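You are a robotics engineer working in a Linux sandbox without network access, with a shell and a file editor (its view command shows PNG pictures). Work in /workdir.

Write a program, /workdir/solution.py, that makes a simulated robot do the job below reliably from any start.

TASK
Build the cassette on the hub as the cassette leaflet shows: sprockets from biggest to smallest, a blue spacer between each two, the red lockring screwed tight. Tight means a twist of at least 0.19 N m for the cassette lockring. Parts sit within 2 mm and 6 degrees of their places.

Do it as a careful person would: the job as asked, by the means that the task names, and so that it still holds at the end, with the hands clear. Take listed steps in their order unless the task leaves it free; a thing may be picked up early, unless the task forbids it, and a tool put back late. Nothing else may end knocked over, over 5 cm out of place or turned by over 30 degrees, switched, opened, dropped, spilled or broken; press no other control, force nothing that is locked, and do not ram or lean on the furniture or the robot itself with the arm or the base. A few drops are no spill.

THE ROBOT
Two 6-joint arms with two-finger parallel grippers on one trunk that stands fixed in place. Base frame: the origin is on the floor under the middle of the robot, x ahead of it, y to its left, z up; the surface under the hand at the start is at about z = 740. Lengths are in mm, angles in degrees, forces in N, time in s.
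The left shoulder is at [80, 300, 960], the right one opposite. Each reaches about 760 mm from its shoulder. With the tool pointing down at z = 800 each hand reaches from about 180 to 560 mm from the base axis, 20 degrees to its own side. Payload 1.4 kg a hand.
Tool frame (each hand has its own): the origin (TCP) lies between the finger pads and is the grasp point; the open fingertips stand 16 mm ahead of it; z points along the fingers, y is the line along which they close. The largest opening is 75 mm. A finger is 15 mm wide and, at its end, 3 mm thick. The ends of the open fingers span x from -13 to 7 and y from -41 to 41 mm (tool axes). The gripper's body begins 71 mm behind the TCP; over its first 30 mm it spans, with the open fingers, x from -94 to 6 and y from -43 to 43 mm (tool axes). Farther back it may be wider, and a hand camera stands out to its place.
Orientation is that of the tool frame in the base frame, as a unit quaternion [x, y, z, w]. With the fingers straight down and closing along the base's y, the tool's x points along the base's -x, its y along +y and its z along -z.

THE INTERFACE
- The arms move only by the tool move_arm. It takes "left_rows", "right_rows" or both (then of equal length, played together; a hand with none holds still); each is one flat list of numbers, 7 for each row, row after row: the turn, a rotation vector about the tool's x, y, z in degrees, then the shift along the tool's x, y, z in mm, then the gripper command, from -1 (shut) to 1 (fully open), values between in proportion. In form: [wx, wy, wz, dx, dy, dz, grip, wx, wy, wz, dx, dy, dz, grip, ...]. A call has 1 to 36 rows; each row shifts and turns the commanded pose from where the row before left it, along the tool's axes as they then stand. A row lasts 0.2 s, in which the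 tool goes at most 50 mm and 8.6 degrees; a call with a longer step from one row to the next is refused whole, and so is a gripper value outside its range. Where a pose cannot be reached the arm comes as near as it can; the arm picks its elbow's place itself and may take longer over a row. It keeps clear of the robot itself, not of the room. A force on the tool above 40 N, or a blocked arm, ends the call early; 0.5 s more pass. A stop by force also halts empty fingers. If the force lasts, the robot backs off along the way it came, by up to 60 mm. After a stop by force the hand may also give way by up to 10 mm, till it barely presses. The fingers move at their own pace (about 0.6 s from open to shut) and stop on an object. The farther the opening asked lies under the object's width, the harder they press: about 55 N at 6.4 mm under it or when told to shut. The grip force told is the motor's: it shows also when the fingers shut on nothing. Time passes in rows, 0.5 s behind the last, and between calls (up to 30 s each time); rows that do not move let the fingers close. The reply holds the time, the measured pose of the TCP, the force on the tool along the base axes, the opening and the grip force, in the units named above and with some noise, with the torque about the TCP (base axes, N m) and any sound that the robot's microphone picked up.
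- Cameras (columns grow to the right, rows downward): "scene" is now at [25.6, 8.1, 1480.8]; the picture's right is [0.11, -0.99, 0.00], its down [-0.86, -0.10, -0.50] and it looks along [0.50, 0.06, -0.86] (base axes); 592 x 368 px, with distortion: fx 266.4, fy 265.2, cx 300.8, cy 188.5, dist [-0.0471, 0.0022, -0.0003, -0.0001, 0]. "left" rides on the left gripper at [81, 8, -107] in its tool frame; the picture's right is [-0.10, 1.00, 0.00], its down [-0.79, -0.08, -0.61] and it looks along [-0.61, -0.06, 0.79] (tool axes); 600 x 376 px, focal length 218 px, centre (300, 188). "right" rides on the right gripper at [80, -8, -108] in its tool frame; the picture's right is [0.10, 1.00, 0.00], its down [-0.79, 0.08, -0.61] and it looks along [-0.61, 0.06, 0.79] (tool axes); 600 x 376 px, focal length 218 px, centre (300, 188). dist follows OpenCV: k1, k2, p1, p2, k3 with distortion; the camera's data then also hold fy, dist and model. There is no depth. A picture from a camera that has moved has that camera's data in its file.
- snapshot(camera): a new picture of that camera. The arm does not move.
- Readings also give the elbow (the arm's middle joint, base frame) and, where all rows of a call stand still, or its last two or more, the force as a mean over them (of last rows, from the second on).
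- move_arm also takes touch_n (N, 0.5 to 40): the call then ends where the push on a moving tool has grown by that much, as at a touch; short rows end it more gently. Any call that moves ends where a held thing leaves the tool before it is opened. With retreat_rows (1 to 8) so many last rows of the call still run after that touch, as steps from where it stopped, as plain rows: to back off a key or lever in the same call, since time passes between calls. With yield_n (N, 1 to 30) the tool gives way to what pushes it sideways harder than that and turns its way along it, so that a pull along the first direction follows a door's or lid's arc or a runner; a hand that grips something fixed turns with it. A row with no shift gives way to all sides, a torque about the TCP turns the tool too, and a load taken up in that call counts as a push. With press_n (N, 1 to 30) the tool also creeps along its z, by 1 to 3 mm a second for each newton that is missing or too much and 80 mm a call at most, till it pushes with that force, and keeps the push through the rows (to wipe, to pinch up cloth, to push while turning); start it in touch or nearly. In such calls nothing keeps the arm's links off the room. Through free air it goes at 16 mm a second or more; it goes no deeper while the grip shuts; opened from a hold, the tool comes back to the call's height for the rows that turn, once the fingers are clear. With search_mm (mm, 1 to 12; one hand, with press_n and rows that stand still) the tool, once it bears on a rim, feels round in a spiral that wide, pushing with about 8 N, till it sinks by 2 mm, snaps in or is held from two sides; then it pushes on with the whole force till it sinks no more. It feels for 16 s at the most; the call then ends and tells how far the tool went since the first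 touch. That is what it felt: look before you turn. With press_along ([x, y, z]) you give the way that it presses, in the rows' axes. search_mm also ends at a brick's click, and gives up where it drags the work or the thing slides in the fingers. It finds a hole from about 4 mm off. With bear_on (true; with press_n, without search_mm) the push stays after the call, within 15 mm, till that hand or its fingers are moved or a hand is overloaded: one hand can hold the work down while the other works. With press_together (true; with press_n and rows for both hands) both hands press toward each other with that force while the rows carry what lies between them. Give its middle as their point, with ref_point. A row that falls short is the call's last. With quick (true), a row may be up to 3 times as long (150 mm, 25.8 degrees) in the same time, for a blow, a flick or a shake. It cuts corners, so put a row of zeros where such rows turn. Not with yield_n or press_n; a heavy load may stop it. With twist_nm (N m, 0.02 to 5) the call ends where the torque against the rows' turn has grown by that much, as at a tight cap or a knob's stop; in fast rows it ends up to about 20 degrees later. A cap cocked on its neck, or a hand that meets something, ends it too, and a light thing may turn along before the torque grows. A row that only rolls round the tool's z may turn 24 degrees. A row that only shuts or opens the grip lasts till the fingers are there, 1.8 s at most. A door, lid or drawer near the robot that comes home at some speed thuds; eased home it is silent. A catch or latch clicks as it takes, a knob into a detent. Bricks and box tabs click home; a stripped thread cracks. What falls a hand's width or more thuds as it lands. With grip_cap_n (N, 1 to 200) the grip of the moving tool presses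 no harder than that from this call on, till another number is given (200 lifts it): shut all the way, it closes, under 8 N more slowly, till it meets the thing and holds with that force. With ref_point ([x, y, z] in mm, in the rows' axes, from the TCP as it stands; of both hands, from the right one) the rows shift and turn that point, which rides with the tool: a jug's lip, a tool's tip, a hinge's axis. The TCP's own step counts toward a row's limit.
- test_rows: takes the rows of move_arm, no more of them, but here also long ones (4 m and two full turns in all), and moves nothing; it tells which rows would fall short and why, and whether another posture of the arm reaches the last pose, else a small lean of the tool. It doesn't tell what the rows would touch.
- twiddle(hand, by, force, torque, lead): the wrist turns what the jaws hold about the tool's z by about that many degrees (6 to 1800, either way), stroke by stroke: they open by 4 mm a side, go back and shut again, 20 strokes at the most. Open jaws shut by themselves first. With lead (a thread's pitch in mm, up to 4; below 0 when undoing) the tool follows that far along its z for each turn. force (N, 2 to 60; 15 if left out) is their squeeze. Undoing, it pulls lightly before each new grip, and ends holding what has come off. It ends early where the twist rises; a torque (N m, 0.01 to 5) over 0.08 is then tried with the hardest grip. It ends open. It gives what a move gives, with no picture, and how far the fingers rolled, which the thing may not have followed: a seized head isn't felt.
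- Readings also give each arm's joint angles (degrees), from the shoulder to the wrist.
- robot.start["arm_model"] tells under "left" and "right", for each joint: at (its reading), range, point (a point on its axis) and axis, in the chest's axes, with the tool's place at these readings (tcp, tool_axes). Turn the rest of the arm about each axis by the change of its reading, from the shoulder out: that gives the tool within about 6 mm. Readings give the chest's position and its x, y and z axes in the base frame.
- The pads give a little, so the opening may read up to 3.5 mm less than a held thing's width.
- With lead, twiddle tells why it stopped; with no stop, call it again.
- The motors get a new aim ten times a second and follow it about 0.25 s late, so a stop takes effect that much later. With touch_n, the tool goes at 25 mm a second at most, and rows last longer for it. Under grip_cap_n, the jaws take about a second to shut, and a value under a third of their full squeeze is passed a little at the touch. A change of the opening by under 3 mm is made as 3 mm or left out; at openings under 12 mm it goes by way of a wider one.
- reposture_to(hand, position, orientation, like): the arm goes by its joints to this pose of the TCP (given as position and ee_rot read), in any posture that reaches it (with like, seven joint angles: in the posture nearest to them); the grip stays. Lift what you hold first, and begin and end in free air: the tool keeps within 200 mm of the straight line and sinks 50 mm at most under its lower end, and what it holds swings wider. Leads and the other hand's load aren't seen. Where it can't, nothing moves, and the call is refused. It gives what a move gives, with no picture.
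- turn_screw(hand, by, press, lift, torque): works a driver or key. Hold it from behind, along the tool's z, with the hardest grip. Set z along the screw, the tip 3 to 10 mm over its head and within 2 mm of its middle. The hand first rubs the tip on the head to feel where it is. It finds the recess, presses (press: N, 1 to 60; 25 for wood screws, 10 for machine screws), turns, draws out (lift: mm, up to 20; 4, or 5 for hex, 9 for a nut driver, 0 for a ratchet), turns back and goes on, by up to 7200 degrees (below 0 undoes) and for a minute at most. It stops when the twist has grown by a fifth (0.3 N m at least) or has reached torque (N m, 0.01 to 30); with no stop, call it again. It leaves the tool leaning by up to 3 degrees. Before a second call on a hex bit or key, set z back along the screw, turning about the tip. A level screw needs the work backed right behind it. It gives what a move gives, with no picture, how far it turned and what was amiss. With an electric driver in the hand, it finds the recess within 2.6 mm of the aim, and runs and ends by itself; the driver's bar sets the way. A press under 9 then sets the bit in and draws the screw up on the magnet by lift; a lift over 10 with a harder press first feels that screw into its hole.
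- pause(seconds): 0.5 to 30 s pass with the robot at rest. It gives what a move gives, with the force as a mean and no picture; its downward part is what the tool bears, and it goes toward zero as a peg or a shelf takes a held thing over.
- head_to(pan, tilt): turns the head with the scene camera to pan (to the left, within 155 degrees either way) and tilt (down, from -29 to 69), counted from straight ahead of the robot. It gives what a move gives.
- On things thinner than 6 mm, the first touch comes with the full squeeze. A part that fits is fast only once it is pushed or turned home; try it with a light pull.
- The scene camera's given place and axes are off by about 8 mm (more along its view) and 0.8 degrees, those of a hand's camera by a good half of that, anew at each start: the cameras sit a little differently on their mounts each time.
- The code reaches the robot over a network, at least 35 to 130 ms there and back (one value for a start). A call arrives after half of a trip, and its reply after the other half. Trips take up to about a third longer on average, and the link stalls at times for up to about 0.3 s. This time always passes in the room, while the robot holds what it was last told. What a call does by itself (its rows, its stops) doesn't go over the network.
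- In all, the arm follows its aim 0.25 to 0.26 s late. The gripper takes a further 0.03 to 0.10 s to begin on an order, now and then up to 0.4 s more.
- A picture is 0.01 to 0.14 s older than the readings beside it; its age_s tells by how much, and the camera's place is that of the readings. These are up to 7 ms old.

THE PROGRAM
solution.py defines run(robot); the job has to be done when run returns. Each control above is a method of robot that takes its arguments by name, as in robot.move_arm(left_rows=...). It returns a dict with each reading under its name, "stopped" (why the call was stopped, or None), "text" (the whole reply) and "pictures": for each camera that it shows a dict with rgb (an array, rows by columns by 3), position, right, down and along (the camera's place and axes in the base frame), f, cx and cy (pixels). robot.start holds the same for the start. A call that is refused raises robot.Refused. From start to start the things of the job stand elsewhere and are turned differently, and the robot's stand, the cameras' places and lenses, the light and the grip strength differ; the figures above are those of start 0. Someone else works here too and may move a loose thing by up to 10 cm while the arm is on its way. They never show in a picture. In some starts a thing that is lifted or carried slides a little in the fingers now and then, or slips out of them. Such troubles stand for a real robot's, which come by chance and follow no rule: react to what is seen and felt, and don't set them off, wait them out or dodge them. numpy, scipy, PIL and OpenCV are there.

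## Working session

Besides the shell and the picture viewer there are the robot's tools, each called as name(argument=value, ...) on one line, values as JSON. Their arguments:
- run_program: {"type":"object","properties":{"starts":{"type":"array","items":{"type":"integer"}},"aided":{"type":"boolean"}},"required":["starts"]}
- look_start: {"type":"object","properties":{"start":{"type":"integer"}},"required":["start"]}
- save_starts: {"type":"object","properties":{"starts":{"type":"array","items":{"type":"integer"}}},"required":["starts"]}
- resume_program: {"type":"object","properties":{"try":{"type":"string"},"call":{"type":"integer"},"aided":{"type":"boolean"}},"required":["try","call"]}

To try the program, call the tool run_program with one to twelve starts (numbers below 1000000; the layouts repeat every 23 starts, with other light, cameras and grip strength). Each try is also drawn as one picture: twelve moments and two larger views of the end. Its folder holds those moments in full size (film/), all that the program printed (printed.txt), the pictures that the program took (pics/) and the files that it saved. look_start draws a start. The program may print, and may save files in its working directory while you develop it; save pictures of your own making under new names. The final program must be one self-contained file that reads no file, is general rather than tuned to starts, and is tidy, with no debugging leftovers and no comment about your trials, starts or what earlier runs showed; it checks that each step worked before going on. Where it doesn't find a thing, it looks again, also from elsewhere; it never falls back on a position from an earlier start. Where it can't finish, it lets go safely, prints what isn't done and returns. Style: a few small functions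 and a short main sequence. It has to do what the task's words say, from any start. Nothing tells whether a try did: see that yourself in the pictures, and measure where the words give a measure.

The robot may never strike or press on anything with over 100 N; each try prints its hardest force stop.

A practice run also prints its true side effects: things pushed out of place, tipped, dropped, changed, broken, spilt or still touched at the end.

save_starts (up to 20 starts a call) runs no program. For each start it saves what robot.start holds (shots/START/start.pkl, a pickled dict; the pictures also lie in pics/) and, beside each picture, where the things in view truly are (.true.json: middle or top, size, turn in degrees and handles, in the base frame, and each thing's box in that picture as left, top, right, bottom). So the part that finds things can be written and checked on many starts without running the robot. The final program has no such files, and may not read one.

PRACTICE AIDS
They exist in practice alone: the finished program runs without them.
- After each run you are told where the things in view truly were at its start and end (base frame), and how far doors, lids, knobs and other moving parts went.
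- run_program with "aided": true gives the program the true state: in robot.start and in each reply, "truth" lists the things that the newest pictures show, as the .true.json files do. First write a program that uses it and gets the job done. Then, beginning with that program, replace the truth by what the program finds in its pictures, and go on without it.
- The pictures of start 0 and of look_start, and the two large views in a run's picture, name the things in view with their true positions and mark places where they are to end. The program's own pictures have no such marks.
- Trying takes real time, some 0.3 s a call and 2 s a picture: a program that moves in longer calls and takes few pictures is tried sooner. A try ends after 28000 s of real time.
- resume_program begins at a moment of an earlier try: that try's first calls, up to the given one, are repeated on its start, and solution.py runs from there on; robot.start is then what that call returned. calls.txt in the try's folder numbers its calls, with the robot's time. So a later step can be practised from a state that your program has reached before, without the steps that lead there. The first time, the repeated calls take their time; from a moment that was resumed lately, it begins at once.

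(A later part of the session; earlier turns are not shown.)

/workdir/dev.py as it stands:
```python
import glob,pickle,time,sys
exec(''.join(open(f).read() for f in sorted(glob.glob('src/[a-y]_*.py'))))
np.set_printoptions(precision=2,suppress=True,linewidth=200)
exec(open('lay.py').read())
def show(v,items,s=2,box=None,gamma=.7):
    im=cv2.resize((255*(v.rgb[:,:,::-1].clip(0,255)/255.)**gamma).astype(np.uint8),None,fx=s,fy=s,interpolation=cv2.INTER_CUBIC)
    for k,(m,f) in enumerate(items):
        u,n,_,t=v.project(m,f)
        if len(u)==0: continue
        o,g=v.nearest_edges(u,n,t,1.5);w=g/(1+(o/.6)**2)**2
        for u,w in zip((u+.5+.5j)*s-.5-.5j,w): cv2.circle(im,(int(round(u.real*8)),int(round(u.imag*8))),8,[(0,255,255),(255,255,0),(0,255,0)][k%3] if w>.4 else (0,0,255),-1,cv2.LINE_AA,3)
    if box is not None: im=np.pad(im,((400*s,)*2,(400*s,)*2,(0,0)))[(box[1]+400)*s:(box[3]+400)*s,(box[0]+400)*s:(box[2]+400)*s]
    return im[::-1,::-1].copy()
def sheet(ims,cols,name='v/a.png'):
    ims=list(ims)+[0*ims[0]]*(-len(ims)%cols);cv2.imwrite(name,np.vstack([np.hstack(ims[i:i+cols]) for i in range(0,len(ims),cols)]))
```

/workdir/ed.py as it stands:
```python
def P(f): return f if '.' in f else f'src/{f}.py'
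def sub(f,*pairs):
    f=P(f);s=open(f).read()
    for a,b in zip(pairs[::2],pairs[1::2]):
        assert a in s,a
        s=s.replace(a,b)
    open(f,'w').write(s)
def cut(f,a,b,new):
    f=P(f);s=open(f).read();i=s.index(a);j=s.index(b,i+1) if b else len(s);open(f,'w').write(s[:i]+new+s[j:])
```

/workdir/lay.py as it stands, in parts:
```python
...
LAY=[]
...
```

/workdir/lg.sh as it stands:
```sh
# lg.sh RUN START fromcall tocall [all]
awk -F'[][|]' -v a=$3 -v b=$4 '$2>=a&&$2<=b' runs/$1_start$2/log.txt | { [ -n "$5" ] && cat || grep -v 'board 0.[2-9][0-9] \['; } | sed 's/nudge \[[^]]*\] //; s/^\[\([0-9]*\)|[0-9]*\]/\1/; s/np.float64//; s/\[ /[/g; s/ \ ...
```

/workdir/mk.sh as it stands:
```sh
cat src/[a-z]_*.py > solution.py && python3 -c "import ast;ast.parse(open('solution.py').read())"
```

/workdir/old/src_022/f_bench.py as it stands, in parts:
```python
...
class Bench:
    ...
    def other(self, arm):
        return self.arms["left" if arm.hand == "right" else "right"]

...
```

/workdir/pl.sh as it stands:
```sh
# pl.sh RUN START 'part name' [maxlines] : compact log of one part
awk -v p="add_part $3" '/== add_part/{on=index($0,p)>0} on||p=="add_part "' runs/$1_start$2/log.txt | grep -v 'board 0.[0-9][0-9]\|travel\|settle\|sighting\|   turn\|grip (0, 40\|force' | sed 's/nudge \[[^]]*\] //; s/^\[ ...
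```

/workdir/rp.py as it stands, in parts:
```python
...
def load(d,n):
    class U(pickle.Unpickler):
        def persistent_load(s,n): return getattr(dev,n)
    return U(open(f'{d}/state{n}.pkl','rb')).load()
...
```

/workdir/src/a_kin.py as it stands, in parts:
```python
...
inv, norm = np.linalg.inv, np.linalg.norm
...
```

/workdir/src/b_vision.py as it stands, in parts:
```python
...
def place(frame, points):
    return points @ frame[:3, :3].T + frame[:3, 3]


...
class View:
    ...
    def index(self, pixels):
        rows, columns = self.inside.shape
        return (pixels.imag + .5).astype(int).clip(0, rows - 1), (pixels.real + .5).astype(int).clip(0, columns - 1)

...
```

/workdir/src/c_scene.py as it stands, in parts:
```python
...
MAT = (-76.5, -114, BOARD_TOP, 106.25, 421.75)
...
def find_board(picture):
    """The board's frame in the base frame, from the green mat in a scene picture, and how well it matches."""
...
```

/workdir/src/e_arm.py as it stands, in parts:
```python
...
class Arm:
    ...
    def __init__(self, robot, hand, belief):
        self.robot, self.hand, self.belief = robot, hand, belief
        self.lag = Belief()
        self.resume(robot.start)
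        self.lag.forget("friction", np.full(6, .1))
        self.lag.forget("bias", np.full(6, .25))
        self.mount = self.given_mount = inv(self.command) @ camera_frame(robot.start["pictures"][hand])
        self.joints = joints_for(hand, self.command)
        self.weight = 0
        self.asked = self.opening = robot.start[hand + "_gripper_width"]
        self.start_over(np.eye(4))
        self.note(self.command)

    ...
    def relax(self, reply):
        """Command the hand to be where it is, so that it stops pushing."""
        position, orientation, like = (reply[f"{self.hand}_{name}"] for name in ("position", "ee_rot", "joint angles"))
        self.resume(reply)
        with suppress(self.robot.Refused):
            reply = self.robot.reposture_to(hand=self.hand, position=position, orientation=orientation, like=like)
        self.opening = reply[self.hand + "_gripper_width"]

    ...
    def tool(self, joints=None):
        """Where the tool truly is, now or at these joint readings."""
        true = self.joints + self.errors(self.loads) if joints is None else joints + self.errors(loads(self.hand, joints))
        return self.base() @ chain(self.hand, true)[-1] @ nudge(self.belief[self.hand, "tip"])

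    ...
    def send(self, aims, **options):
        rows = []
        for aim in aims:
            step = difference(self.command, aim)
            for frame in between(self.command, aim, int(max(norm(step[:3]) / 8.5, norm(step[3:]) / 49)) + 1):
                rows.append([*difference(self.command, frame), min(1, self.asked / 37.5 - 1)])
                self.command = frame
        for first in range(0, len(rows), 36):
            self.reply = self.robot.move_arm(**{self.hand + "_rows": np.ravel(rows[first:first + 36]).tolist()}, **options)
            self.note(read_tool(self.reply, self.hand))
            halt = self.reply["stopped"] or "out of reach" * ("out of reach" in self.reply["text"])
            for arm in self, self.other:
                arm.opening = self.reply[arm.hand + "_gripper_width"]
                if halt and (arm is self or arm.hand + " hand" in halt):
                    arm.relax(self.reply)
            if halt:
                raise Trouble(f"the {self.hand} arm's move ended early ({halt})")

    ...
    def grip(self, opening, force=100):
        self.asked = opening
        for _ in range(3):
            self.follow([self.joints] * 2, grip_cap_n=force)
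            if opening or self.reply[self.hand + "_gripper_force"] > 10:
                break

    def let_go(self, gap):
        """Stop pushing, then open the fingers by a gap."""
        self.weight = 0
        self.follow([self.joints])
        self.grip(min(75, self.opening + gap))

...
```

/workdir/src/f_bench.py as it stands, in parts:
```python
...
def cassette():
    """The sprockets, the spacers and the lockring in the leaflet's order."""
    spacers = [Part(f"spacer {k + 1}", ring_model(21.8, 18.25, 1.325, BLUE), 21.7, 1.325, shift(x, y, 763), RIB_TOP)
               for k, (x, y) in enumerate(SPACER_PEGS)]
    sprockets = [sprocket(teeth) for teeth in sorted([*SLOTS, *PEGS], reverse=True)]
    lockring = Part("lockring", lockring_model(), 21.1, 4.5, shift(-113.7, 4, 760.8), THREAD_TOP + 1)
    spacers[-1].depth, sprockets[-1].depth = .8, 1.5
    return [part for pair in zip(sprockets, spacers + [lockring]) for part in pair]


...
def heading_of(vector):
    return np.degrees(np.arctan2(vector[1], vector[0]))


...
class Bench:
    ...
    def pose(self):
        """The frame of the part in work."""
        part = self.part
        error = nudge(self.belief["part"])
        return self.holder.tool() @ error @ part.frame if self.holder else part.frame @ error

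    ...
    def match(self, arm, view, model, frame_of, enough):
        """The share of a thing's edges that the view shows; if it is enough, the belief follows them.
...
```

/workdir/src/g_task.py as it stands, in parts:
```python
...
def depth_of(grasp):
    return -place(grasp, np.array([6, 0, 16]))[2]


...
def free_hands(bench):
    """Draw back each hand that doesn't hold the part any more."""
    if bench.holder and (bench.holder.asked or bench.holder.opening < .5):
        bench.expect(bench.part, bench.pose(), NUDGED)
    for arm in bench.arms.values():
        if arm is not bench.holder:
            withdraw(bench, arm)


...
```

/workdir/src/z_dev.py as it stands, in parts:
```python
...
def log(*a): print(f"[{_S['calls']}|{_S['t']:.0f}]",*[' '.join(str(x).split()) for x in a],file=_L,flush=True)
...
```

```bash
cd /workdir && cat > t26.py <<'E'
from rp import *
import collections
R=collections.defaultdict(list)
for d in sorted(glob.glob('runs/037_*')+glob.glob('runs/040_*')):
    for l in open(d+'/log.txt'):
        m=re.match(r'\[(\d+)\|\d+\] == put_on (.*)',l)
        if m:
            b=load(d,int(m[1]))
            if b.part.wide or not b.holder: continue
            g=inv(b.pose())@b.holder.tool();R[m[2]].append((depth_of(g),np.degrees(np.arcsin(g[2,0])),d[-3:]))
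for k,v in R.items():
    a=np.array([x[0] for x in v]);print(k,'%.1f +- %.1f'%(a.mean(),a.std()),'min %.1f max %.1f'%(a.min(),a.max()))
for k in('spacer 7','spacer 8'): print(k,' '.join('%s:%.1f/%.0f'%(x[2],x[0],x[1]) for x in R[k]))
E
python3 t26.py; sh pl.sh 040 166 'spacer 8' | cut -c1-100; sh pl.sh 040 175 'spacer 7' | cut -c1-100;  sh lg.sh 040 162 715 729 all | cut -c1-180
```

```text
spacer 1 3.9 +- 0.9 min 2.6 max 6.4
spacer 2 3.4 +- 0.5 min 2.5 max 4.8
spacer 3 3.7 +- 0.8 min 1.8 max 4.9
spacer 4 3.7 +- 0.8 min 1.5 max 5.0
spacer 5 3.4 +- 0.9 min 1.9 max 5.8
spacer 6 3.5 +- 0.6 min 2.6 max 4.9
15-tooth sprocket 3.4 +- 0.5 min 2.3 max 4.2
spacer 7 3.7 +- 0.9 min 2.1 max 5.1
14-tooth sprocket 3.6 +- 0.5 min 2.2 max 4.7
spacer 8 0.7 +- 0.8 min -1.1 max 2.2
13-tooth sprocket 1.8 +- 0.6 min 1.0 max 3.0
lockring 4.6 +- 1.1 min 2.7 max 6.7
spacer 7 117:2.7/-15 121:3.4/-9 124:4.1/-31 128:4.4/-25 129:4.2/-26 131:2.5/-35 t17:2.6/-15 t18:3.0/-20 t19:2.5/-30 t20:2.7/-20 t21:3.4/-36 t22:3.7/-9 161:4.1/-25 162:2.1/-20 163:4.1/-15 163:4.2/-15 164:4.0/-31 165:4.2/-14 166:4.9/-20 167:2.6/-9 174:2.6/-26 175:4.9/-26 177:3.4/-35 182:4.4/-35 183:5.1/-9 183:5.1/-9
spacer 8 117:2.2/-15 121:1.9/-9 124:1.3/-30 128:1.1/-25 129:1.3/-25 131:1.4/-38 t17:-0.3/-15 t18:0.7/-25 t19:0.9/-30 t20:1.3/-20 t21:0.1/-35 t22:-0.1/-14 161:1.9/-25 162:0.3/-20 163:-0.5/-14 164:0.5/-30 165:0.1/-15 166:1.6/-19 167:0.1/-10 174:-0.0/-26 175:1.4/-26 177:-1.1/-35 182:1.3/-35 183:0.4/-17
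568 == put_on spacer 8
570 0.64 [0.4 1.9 920.9] [0.2 -0.1] h[1.6 -0.1 15.7]
579 spiral
583 0.57 [-2.2 -2.1 890.] [-6. -5.1] h[1.6 -0.1 15.7]
584 spiral
591 0.58 [-1.9 -1.5 890.] [-5.7 -4.9] h[1.7 -0.1 15.6]
592 spiral
596 0.59 [-1.1 -1.2 890.2] [-5.4 -4.7] h[1.6 -0. 15.8]
597 spiral
598 0.40 [1.7 2.1 884.8] [-1.7 -0.6] h[1.2 -0.1 16.1]
600 grip (54.2,) -> 54.0 0.1
602 0.57 [0.3 0.3 883.4] [0.5 0.1]
602 SEATED 0.58 0.5

526 == put_on spacer 7
533 0.65 [-1.4 -1.4 901.5] [-6.3 -5.3] h[2.6 -0.1 12.5]
540 spiral
545 0.60 [-0.5 -1.5 891.3] [-6.2 -4.9] h[2.7 -0.1 12.5]
547 spiral
551 0.60 [-0.8 -0.8 891.1] [-6.5 -5.6] h[2.6 -0.1 12.5]
552 spiral
553 0.46 [0.8 1.1 884.] [-0.7 0.6] h[2.8 -0.1 12.4]
555 grip (53.4,) -> 53.3 0.0
557 0.58 [0.4 0.4 878.6] [0.6 0.2]
557 SEATED 0.29 0.6

715 turn -16 [-0.4 2. -0.6] [-0.11, 0.08, 0.12] [-6.3, 4.1, -0.5] 41.8
716 turn -40 [-0.3 2.3 -0.7] [-0.11, 0.12, 0.15] [-7.3, 6.3, 0.4] 41.8
717 turn -64 [0.5 3.2 -0.6] [0.15, 0.04, 0.11] [-4.9, 3.4, 0.3] 41.8
718 turn -80 [0. 2.3 -0.8] [-0.03, -0.28, 0.12] [-3.5, 2.1, 0.1] 41.8
720 grip (54.8,) -> 54.7 0.0 q [-35. 49. 37. 92. -21. 84.]
722 pic722 l board 0.59 [-0.1 0.2 0.2] hub 0.42 [-0.6 -0.2 -0.2]
722 part 0.47 ONHUB [-0.3 -0.3 894.9] tilt [0.2 -0.4] phase -19.9
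722 part 0.46 ONHUB [-0.3 -0.3 894.8] tilt [0.5 -0.6] phase -19.8
722 part 0.47 ONHUB [-0.3 -0.3 894.7] tilt [0.3 -0.4] phase -19.8
726 settle l 4 [0.8 -0.4 -0.9] lag [-0.1 -0.2 0. 1.8 0.8 0.6]
727 grip (0, 40) -> 48.3 33.8 q [-40. 47. 41. 87. 22. -79.]
727 TROUBLE lockring [('fit_part', 1389), ('screw_tight', 1227)] Trouble('the fingers missed it')
727 == regroup lockring
729 grip (62.3,) -> 62.1 0.2 q [-40. 46. 42. 86. 22. -79.]
```

```bash
cd /workdir && cat > t27.py <<'E'
import glob,re,collections,sys
R=collections.defaultdict(list)
for d in sorted(sum((glob.glob(f'runs/{r}_*') for r in sys.argv[1:]),[])):
    L=open(d+'/log.txt').read().split('\n');name=None
    for i,l in enumerate(L):
        m=re.search(r'== put_on (.*)',l)
        if m: name=m[1]
        if l.endswith('spiral'):
            j=i+2;c=[]
            while ' part ' in L[j]:
                m=re.search(r'part (\S+).*ONHUB \[ ?(\S+) (\S+) (\S+) ?\] tilt',L[j])
                if m: c.append((float(m[1])-.04*(.25,1,2.3)[min(2,j-i-2)],float(m[4].strip(']'))))
                j+=1
            if c: R[name].append((max(c)[1],'force' in L[j]))
for k in('spacer 5','spacer 6','spacer 7','spacer 8','14-tooth sprocket','13-tooth sprocket','lockring'):
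    print(k,' '.join('%.1f%s'%(z-880,'' if ok else '*') for z,ok in sorted(R[k])))
E
python3 t27.py 037 040
```

```text
spacer 5 -3.9 -3.7 -3.5 -2.9 -2.6 -2.5 -2.4 -2.4 -2.2 -2.1 -2.0 -1.8 -1.4 -1.4 -1.1 -0.8 -0.7 -0.6 -0.5 -0.4 0.0 0.3 0.6 1.0
spacer 6 -2.1 -2.1 -2.0 -1.9 -1.6 -1.4 -1.2 -1.2 -1.2 -1.0 -1.0 -0.9 -0.9 -0.9 -0.7 -0.6 -0.6 -0.3 -0.3 0.1 0.1 0.2 0.7 1.2
spacer 7 1.3 1.3 1.5 1.6 1.6 1.7 2.2 2.5 2.5 2.5 2.7 2.9 2.9 3.0 3.0 3.5 3.7 3.7 3.8 4.0 4.0 4.0 4.1 4.2* 4.3* 4.3* 4.5* 4.5* 4.7* 4.8* 4.8* 4.9* 5.0* 5.0* 5.0* 5.0* 5.2* 5.2* 5.6*
spacer 8 3.3 3.4 3.4 3.7 3.7 3.7 3.8 3.8 3.8 4.2 4.4 4.5 4.5 4.6 4.6 4.6 4.7 4.8 4.9 5.0* 5.0* 5.0* 5.0 5.3* 5.3* 5.3* 5.4* 5.7* 5.8* 5.8* 5.9* 5.9* 6.0* 6.0* 6.0*
14-tooth sprocket 1.7 1.8 2.3 2.5 2.6 2.7 2.7 2.8 2.9 3.0 3.0 3.0 3.1 3.2 3.2 3.2 3.2 3.3 3.5 3.5 3.6 3.8 3.8 4.1 6.4*
13-tooth sprocket 5.1 5.1 5.2 5.4 5.4 5.5 5.5 5.5 5.5 5.5 5.6 5.6 5.8 5.8 5.8 5.9 5.9 6.0 6.0 6.2 6.2 6.3 6.3 6.4
lockring 14.3 15.5 15.6 15.8 15.9 15.9 15.9 16.0 16.1 16.1 16.2 16.3 16.3 16.4 16.4 16.5 16.5 16.5 16.5 16.6 16.6 16.7 16.9 17.1 21.1* 22.1* 22.1* 22.3* 23.2*
```

```bash
cd /workdir && python3 - <<'E'
from ed import *
sub('f_bench','spacers[-1].depth, sprockets[-1].depth = .8, 1.5','spacers[-2].depth, spacers[-1].depth, sprockets[-1].depth = 2, .9, 1.5')
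sub('e_arm','        self.weight = 0\n        self.asked = self.opening','        self.weight, self.slipped = 0, False\n        self.asked = self.opening',
'''                    arm.relax(self.reply)
            if halt:''','''                    arm.slipped |= "left the tool" in halt and arm.other.hand + " hand" not in halt
                    arm.relax(self.reply)
            if halt:''',
'''        self.asked = opening
''','''        self.asked, self.slipped = opening, False
''',
'''    def let_go(self, gap):''','''    def holds(self):
        return self.asked == 0 and self.opening > .5 and not self.slipped

    def let_go(self, gap):''')
sub('g_task','if bench.holder and (bench.holder.asked or bench.holder.opening < .5):','if bench.holder and not bench.holder.holds():')
E
grep -h "left the tool" runs/0[23]*/log.txt | grep '!!' | sed 's/^[^!]*//; s/row [0-9]*/row N/' | sort | uniq -c | cut -c1-200; grep -l "left the tool" runs/0[23]*/log.txt | tr '\n' ' '
```

```text
      2 !! move_arm ['heard: thud', 'stopped in row N (left hand): the held thing left the tool; the commanded pose is now the measured one']
      1 !! move_arm ['heard: thud', 'stopped in row N (right hand): the held thing left the tool; the commanded pose is now the measured one']
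     23 !! move_arm ['stopped in row N (left hand): the held thing left the tool; the commanded pose is now the measured one']
     10 !! move_arm ['stopped in row N (right hand): the held thing left the tool; the commanded pose is now the measured one']
runs/020_start13/log.txt runs/021_start13/log.txt runs/022_start1/log.txt runs/022_start13/log.txt runs/022_start2/log.txt runs/022_start4/log.txt runs/022_start8/log.txt runs/024_start13/log.txt runs/024_start2/log.txt runs/024_start3/log.txt runs/024_start4/log.txt runs/026_start4/log.txt runs/027_start4/log.txt runs/029_start24/log.txt runs/029_start32/log.txt runs/030_start46/log.txt runs/032_start16/log.txt runs/032_start69/log.txt runs/032_start78/log.txt runs/034_start103/log.txt runs/035_start16/log.txt runs/035_start69/log.txt runs/035_start78/log.txt runs/036_start16/log.txt runs/036_start24/log.txt runs/036_start69/log.txt runs/036_start82/log.txt runs/039_start136/log.txt runs/039_start139/log.txt runs/039_start144/log.txt 
```

```bash
cd /workdir && cat > t28.py <<'E'
import glob,re,pickle
for f in sorted(glob.glob('runs/0[234]*/log.txt')):
    if f<'runs/029': continue
    L=open(f).read().split('\n');T=None;st=''
    for i,l in enumerate(L):
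        if '== ' in l: st=l.split('== ')[1]
        if '!!' in l and 'left the tool' in l:
            T=T or pickle.load(open(f.replace('log.txt','trace.pkl'),'rb'));c=int(l[1:l.index('|')]);h=re.search(r'\((\w+) hand',l)[1]
            b=[e['w'] for e in T if e['hand']==h and e['call']<c][-1:];a=[e['w'] for e in T if e['hand']==h and e['call']>=c][:3]
            nx=[x.split('] ',1)[1][:34] for x in L[i+1:i+9] if x and not re.search('TROUBLE|pic|travel|regroup',x)][:3]
            print(f[5:-8],st,c,h[0],b,a,nx)
E
python3 t28.py
```

```text
029_start24 screw_tight lockring 908 r [40.2] [0.0, 0.0, 14.0] ['grip (14.0,) -> 14.0 0.0 q [ 39. 3']
029_start32 screw_tight lockring 1101 l [34.0] [0.0, 0.0, 13.9] ['grip (14.0,) -> 13.9 0.1 q [-34. 4']
029_start32 screw_tight lockring 1135 l [40.9] [5.0, 0.0, 13.9] ['grip (14.0,) -> 13.9 0.0 q [-34. 4', 'END real 5857 cpu 295']
030_start46 put_on spacer 2 154 r [40.6] [0.0, 0.0, 0.0] ['part 0.00 FAIL nudge [0. 0. 0. 0. ', 'part 0.00 FAIL nudge [0. 0. 0. 0. ', 'part 0.00 FAIL nudge [0. 0. 0. 0. ']
032_start16 carry 28-tooth sprocket 25 l [46.0] [18.7, 0.0, 0.0] ['== carry 28-tooth sprocket', 'part 0.17 FAIL nudge [ 1.9 -1.4 0.', 'part 0.21 FAIL nudge [-5.5 2.8 -5.']
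032_start69 carry 25-tooth sprocket 103 l [39.8] [0.7, 0.7, 0.7] ['== carry 25-tooth sprocket', 'part 0.06 FAIL nudge [ 1.4 1.2 0.7', 'part 0.68 nudge [10.7 13.9 1.1 -0.']
032_start78 pinch 28-tooth sprocket 28 l [46.1] [0.0, 0.0, 14.0] ['== carry 28-tooth sprocket', 'part 0.17 FAIL nudge [ 0.6 0.2 -1.', 'part 0.23 FAIL nudge [-9.6 2.9 -4.']
034_start103 carry 28-tooth sprocket 66 l [43.2] [11.5, 0.0, 14.0] ['grip (14.0,) -> 14.0 0.1 q [-21. 5']
034_start103 carry 28-tooth sprocket 104 l [42.5] [12.8, 0.0, 14.0] ['grip (14.0,) -> 14.0 0.1 q [-19. 6']
035_start16 carry 28-tooth sprocket 38 l [46.5] [30.4, 1.8, 22.1] ['grip (21.8,) -> 22.1 0.0 q [-22. 1', '== add_part 25-tooth sprocket', 'plan left [-32. -3.] depth 13.0 [ ']
035_start69 carry 25-tooth sprocket 75 l [40.2] [33.2, 11.0, 31.0] ['MISS [-1. 1.6 0.7 8.2 3.9 -0. ]', 'grip (31.0,) -> 31.0 0.1 q [-36. 1', 'DONE']
035_start78 carry 28-tooth sprocket 37 l [45.2] [16.2, 0.0, 20.0] ['grip (20.0,) -> 20.0 0.1 q [-28. 2', '== add_part 25-tooth sprocket', 'plan left [-34.9 -3. ] depth 13.0 ']
036_start16 carry 28-tooth sprocket 31 l [45.5] [26.5, 0.0, 20.0] ['grip (20.0,) -> 20.0 0.1 q [-22. 2', '== add_part 25-tooth sprocket', 'plan left [-37.8 -6. ] depth 14.0 ']
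036_start24 carry 28-tooth sprocket 32 l [45.3] [34.5, 10.6, 31.1] ['grip (30.6,) -> 31.1 0.1 q [-32. 2', '== add_part 25-tooth sprocket', 'plan left [-37.8 6. ] depth 14.0 [']
036_start69 carry 28-tooth sprocket 36 l [45.2] [31.2, 4.6, 24.5] ['grip (24.6,) -> 24.5 0.1 q [-32. 1', '== add_part 25-tooth sprocket', 'plan left [-37. -12.] depth 15.8 [']
036_start82 carry 28-tooth sprocket 31 l [45.1] [35.1, 11.1, 31.1] ['grip (31.1,) -> 31.1 0.0 q [-25. 1', '== add_part 25-tooth sprocket', 'plan left [-37.5 -9. ] depth 14.9 ']
039_start136 carry 17-tooth sprocket 314 l [22.0] [3.6, 0.0, 14.0] ['grip (14.0,) -> 14.0 0.1 q [-37. 5']
039_start139 carry 25-tooth sprocket 177 l [38.0] [7.9, 0.0, 14.0] ['grip (14.0,) -> 14.0 0.0 q [ -18. ', '== add_part spacer 2', 'plan right [-20. 0.] depth 3.5 [ 1']
039_start144 regroup 17-tooth sprocket 339 r [26.8] [0.0, 0.0, 14.1] ['grip (14.0,) -> 14.1 0.0 q [ 9. 46']
039_start144 carry 17-tooth sprocket 381 r [22.2] [0.0, 0.0, 14.1] ['grip (14.0,) -> 14.1 0.0 q [ 15. 2', 'MISS [-0.8 -1.3 -0.2 -6.1 8.9 -2.2', 'MISS [-0.8 0.2 0.1 3.7 8.7 -2.6]']
040_start177 put_on spacer 8 573 r [39.1] [24.8, 0.0, 0.0] ['== carry spacer 8', "!! move_arm ['stopped in row 12 (r", 'grip (14.0,) -> 13.9 0.1 q [44. 39']
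040_start177 carry spacer 8 575 r [24.8] [0.0, 0.0, 13.9] ['grip (14.0,) -> 13.9 0.1 q [44. 39']
```

```bash
cd /workdir && sh mk.sh; cat plan.py; cat lay.py; python3 - <<'E'
from dev import *
import json
for s in range(23):
    st=pickle.load(open(f'shots/{s}/start.pkl','rb'));b,m=find_board(st['pictures']['scene']);c=place(b,np.array(MAT[:3]))
    print(s,c[:2].round(),round(heading_of(b[:,0]),1),'%.2f'%m,end=' | ')
E
```

```text
from dev import *
import dev,os;dev.log=lambda *a:None
def fake(s):
    r=type('R',(),{})();r.start=pickle.load(open(f'shots/{s}/start.pkl','rb'));x,y,a=LAY[s]
    b=Bench(r)
    for arm in b.arms.values(): arm.shoulder=inv(shift(x,y,0)@turn(Z*a))@arm.shoulder
    for arm in b.arms.values(): arm.note(chain(arm.hand,[SIDE[arm.hand]*20,0,90,70,0,0])[-1])
    return b
if __name__=='__main__':
  out=[]
  def fo(self,path,**k):
      d=abs(np.diff([self.joints,*path],axis=0)).max();self.note(chain(self.hand,in_range(path[-1]))[-1]);self.opening=self.asked or (1.6 if self.opening==24 or self.opening<2 else b.part.width)
      if d>14: out.append('JUMP%d'%d)
  Arm.follow=fo;Bench.see=Bench.look=lambda *a:True
  def lg(*a):
      if 'travel' in a[0] and a[3]>60: out.append(f'{a[1]}{a[3]}')
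      if 'plan' in a[0] and len(a)>3: q=a[4];out.append(a[1][0].upper()+'t%.0fl%.0f'%tuple(abs(a[2]))+'n%.0f'%a[6]+'c'+a[5][5:]+'k%.0f'%np.minimum((q-LIMITS[:,0])*(1,1,.4,1,1,1),LIMITS[:,1]-q).min())
      elif 'plan' in a[0]: q=a[2];out.append('p%.0f'%np.minimum((q-LIMITS[:,0])*(1,1,.4,1,1,1),LIMITS[:,1]-q).min())
  dev.log=lg;dev.OFF=float(os.environ.get('OFF',0));Arm.grip=lambda s,o,f=0:(setattr(s,'asked',o),s.follow([s.joints]))
  for s in map(int,sys.argv[1:]):
    b=fake(s);t=time.time();out=[]
    while b.waiting:
        p=b.waiting[0];b.expect(p,p.frame,np.ones(6))
        if p.wide or os.environ.get('ALL'):
          out.append('| '+(str(p.teeth) if p.teeth else p.name[0]))
          try:
            take(b);carry(b)
            if p.wide: pinch(b);b.watch(b.holder.other,b.hub(SPLINE_TOP)[:3,3])
          except Trouble as e: out.append(f'!!{e}')
        b.expect(p,b.hub(b.stack_top()+1),SLIP);b.stack_up()
    print(s,' '.join(out),round(time.time()-t),flush=True)
import json,numpy as np
LAY=[]
for s in range(23):
    T={}
    for c in ['scene','left','right']:
        for t in json.load(open(f'shots/{s}/pics/000_{c}.true.json'))['things']: T[(t['name'],tuple(t['centre']))]=t
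    S=np.array([k[1][:2] for k,t in T.items() if t['tilt']==90]); u=np.linalg.svd(S-S.mean(0))[2][0]; y=u*np.sign(u[1]); x=np.array([y[1],-y[0]])
    a=np.array([k[1][:2] for k in T if 'twenty-eight' in k[0]][0]); LAY.append((a[0],a[1],np.degrees(np.arctan2(x[1],x[0]))))
0 [492.  22.] 4.0 0.48 | 1 [492.  21.] 2.5 0.45 | 2 [485. -56.] -7.5 0.47 | 3 [540.  47.] -3.5 0.44 | 4 [484.   3.] -2.0 0.46 | 5 [500.  33.] -4.0 0.31 | 6 [464. -61.] -6.0 0.41 | 7 [547. -88.] 5.5 0.45 | 8 [479.  37.] 4.0 0.43 | 9 [534.  48.] 3.0 0.42 | 10 [480.   8.] -1.0 0.36 | 11 [503.  76.] 0.5 0.44 | 12 [501.   6.] -2.5 0.43 | 13 [454.  80.] 7.0 0.50 | 14 [482.   2.] -4.5 0.47 | 15 [522.  49.] 4.5 0.41 | 16 [504.  94.] 2.5 0.45 | 17 [503. -35.] -4.0 0.42 | 18 [544. -98.] 4.0 0.46 | 19 [527.  77.] 1.0 0.39 | 20 [520. -10.] -1.5 0.50 | 21 [528. 107.] 5.5 0.50 | 22 [511. -85.] -5.0 0.38 | 
```

```bash
cd /workdir && cat >> lay.py <<'E'
for _x in(458,548):
    for _y in(-110,115):
        for _a in(-7.5,7.5):
            _c,_s=np.cos(np.radians(_a)),np.sin(np.radians(_a));LAY.append((_x+76.5*_c-114*_s,_y+76.5*_s+114*_c,_a))
E
sed -i "s#shots/{s}/start.pkl#shots/{s%23}/start.pkl#" plan.py; (ALL=1 python3 plan.py 23 24 25 26 > v/p1.txt & ALL=1 python3 plan.py 27 28 29 30 > v/p2.txt; wait; cat v/p1.txt v/p2.txt | sed 's/l0n-\?[0-9]*//g' | cut -c1-520)
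```

```text
23 | 28 Lt20l6n0c8k9 l80 p3 | s Rt10c-23k38 | 25 Lt38l6n0c7k13 p4 | s Rt10c-25k40 | 23 Rt35l3n0c11k4 p19 | s Rt10c-25k40 | 21 Rt37l12n5c97k7 r80 p20 | s Rt10c-24k38 | 19 Lt26l6n0c7k12 p3 | s Rt10c-25k30 | 17 Rt37l12n5c43k10 p18 | s Rt10c-25k32 | 15 Lt30c-15k37 | s Rt10c-25k32 | 14 Lt30c-15k38 | s Rt10c-24k30 | 13 Lt30c-14k35 | l r140 Rt10c-13k14 r80 77
24 | 28 Lt35l3n5c4k12 l80 p4 | s Rt10c-25k35 | 25 Lt32l6n0c17k3 p4 | s Rt10c-26k34 | 23 Rt26l3n0c-7k13 p20 | s Rt10c-24k32 | 21 Rt37l9n0c34k10 r80 p19 | s Rt10c-25k27 | 19 Lt26l6n-5c21k11 p4 | s Rt10c-25k26 | 17 Rt38l6n0c15k10 p19 | s Rt10c-26k25 | 15 Lt30c-15k38 | s Rt10c-25k22 | 14 Lt30c-14k30 | s Rt10c-25k17 | 13 Lt30c-13k39 | l r140 Rt5c-14k16 r80 77
25 | 28 Lt38l3n-20c32k9 l80 p19 | s Lt10c-15k24 | 25 Lt26l6n0c-2k14 p20 | s Rt30c-13k42 | 23 Rt35l9n-5c28k9 p5 | s Rt30c-13k32 | 21 Rt38l6n0c22k10 r80 p5 | s Rt30c-11k26 | 19 Lt35l9n-5c20k13 p19 | s Lt15c-15k17 | 17 Rt20l12n0c39k7 p5 | s Rt30c-13k36 | 15 Lt10c-24k27 | s Rt30c-14k40 | 14 Lt10c-24k20 | s Rt30c-14k41 | 13 Lt10c-24k30 | l l80 Lt5c-18k29 l80 95
26 | 28 Lt32l3n5c17k2 l100 p18 | s Lt10c-14k18 | 25 Lt38l6n-5c19k7 p18 | s Rt30c-14k38 | 23 Rt38l3n5c8k11 p5 | s Rt30c-16k41 | 21 Rt38l6n0c18k15 r80 p5 | s Rt30c-16k42 | 19 Lt37l9n5c32k7 p19 | s Rt30c-15k26 | 17 Rt37l9n0c21k11 p5 | s Rt30c-15k30 | 15 Lt10c-23k36 | s Rt30c-16k33 | 14 Lt10c-24k33 | s Rt30c-16k33 | 13 Lt10c-24k36 | l l80 Lt5c-17k33 l80 93
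27 | 28 Lt38l3n0c1k15 l80 p11 | s Rt20c-21k33 | 25 Lt38c-1k19 p11 | s Rt20c-22k35 | 23 Rt35l3n0c-4k15 p22 | s Rt20c-22k36 | 21 r80 Rt38l6n0c21k10 r80 p21 | s Rt20c-21k34 | 19 Lt38l3n-5c13k23 l80 p12 | s Rt20c-22k24 | 17 Rt38l6n0c13k10 p21 | s Rt20c-22k26 | 15 Lt40c-9k32 | s Rt20c-22k26 | 14 Lt40c-8k32 | s Rt20c-21k25 | 13 Lt40c-8k30 | l Lt45c-3k25 l80 84
28 | 28 Lt38l6n0c10k12 l80 p10 | s Rt15c-23k27 | 25 Lt38c7k10 p11 | s Rt15c-24k26 | 23 Rt26l3n0c-9k15 p21 | s Rt15c-23k23 | 21 Rt38l6n-5c11k16 r80 p22 | s Rt15c-23k18 | 19 Lt35l3n-5c25k13 l80 p12 | s Rt15c-23k14 | 17 Rt38l6n0c10k12 p21 | s Rt15c-23k13 | 15 Lt45c-7k42 | s Rt20c-22k14 | 14 Lt45c-7k36 | s Rt25c-19k13 | 13 Lt45c-8k37 | l Lt45c-6k31 l80 94
29 | 28 Lt26l6n0c2k10 l80 p24 | s Lt15c-15k16 | 25 Lt26c-15k17 p22 | s Lt20c-8k12 | 23 Rt38l6n-5c16k14 p10 | s Rt45c-5k39 | 21 Rt38l6n-5c19k20 r80 p10 | s Rt45c-9k29 | 19 Lt26l6n0c-2k15 p21 | s Lt30c-6k14 | 17 Rt37l9n0c19k14 p12 | s Rt45c-5k33 | 15 Lt15c-23k16 | s Rt45c-7k37 | 14 Lt20c-20k13 | s Rt45c-9k41 | 13 Lt15c-23k20 | l l80 Lt15c-10k21 l80 126
30 | 28 Lt20l6n-5c16k6 l80 p23 | s Lt20c-10k12 | 25 Lt26l6n0c7k8 p21 | s Rt45c-7k36 | 23 Rt38l3n0c-1k18 p12 | s Rt45c-8k38 | 21 Rt38l6n-5c13k26 r80 p12 | s Rt45c-9k39 | 19 Lt38l6n0c9k14 p22 | s Rt45c-6k24 | 17 Rt38l6n0c8k21 p12 | s Rt45c-8k28 | 15 Lt20c-21k31 | s Rt45c-8k30 | 14 Lt20c-21k29 | s Rt45c-9k30 | 13 Lt20c-22k31 | l l80 Lt20c-7k29 l80 108
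```

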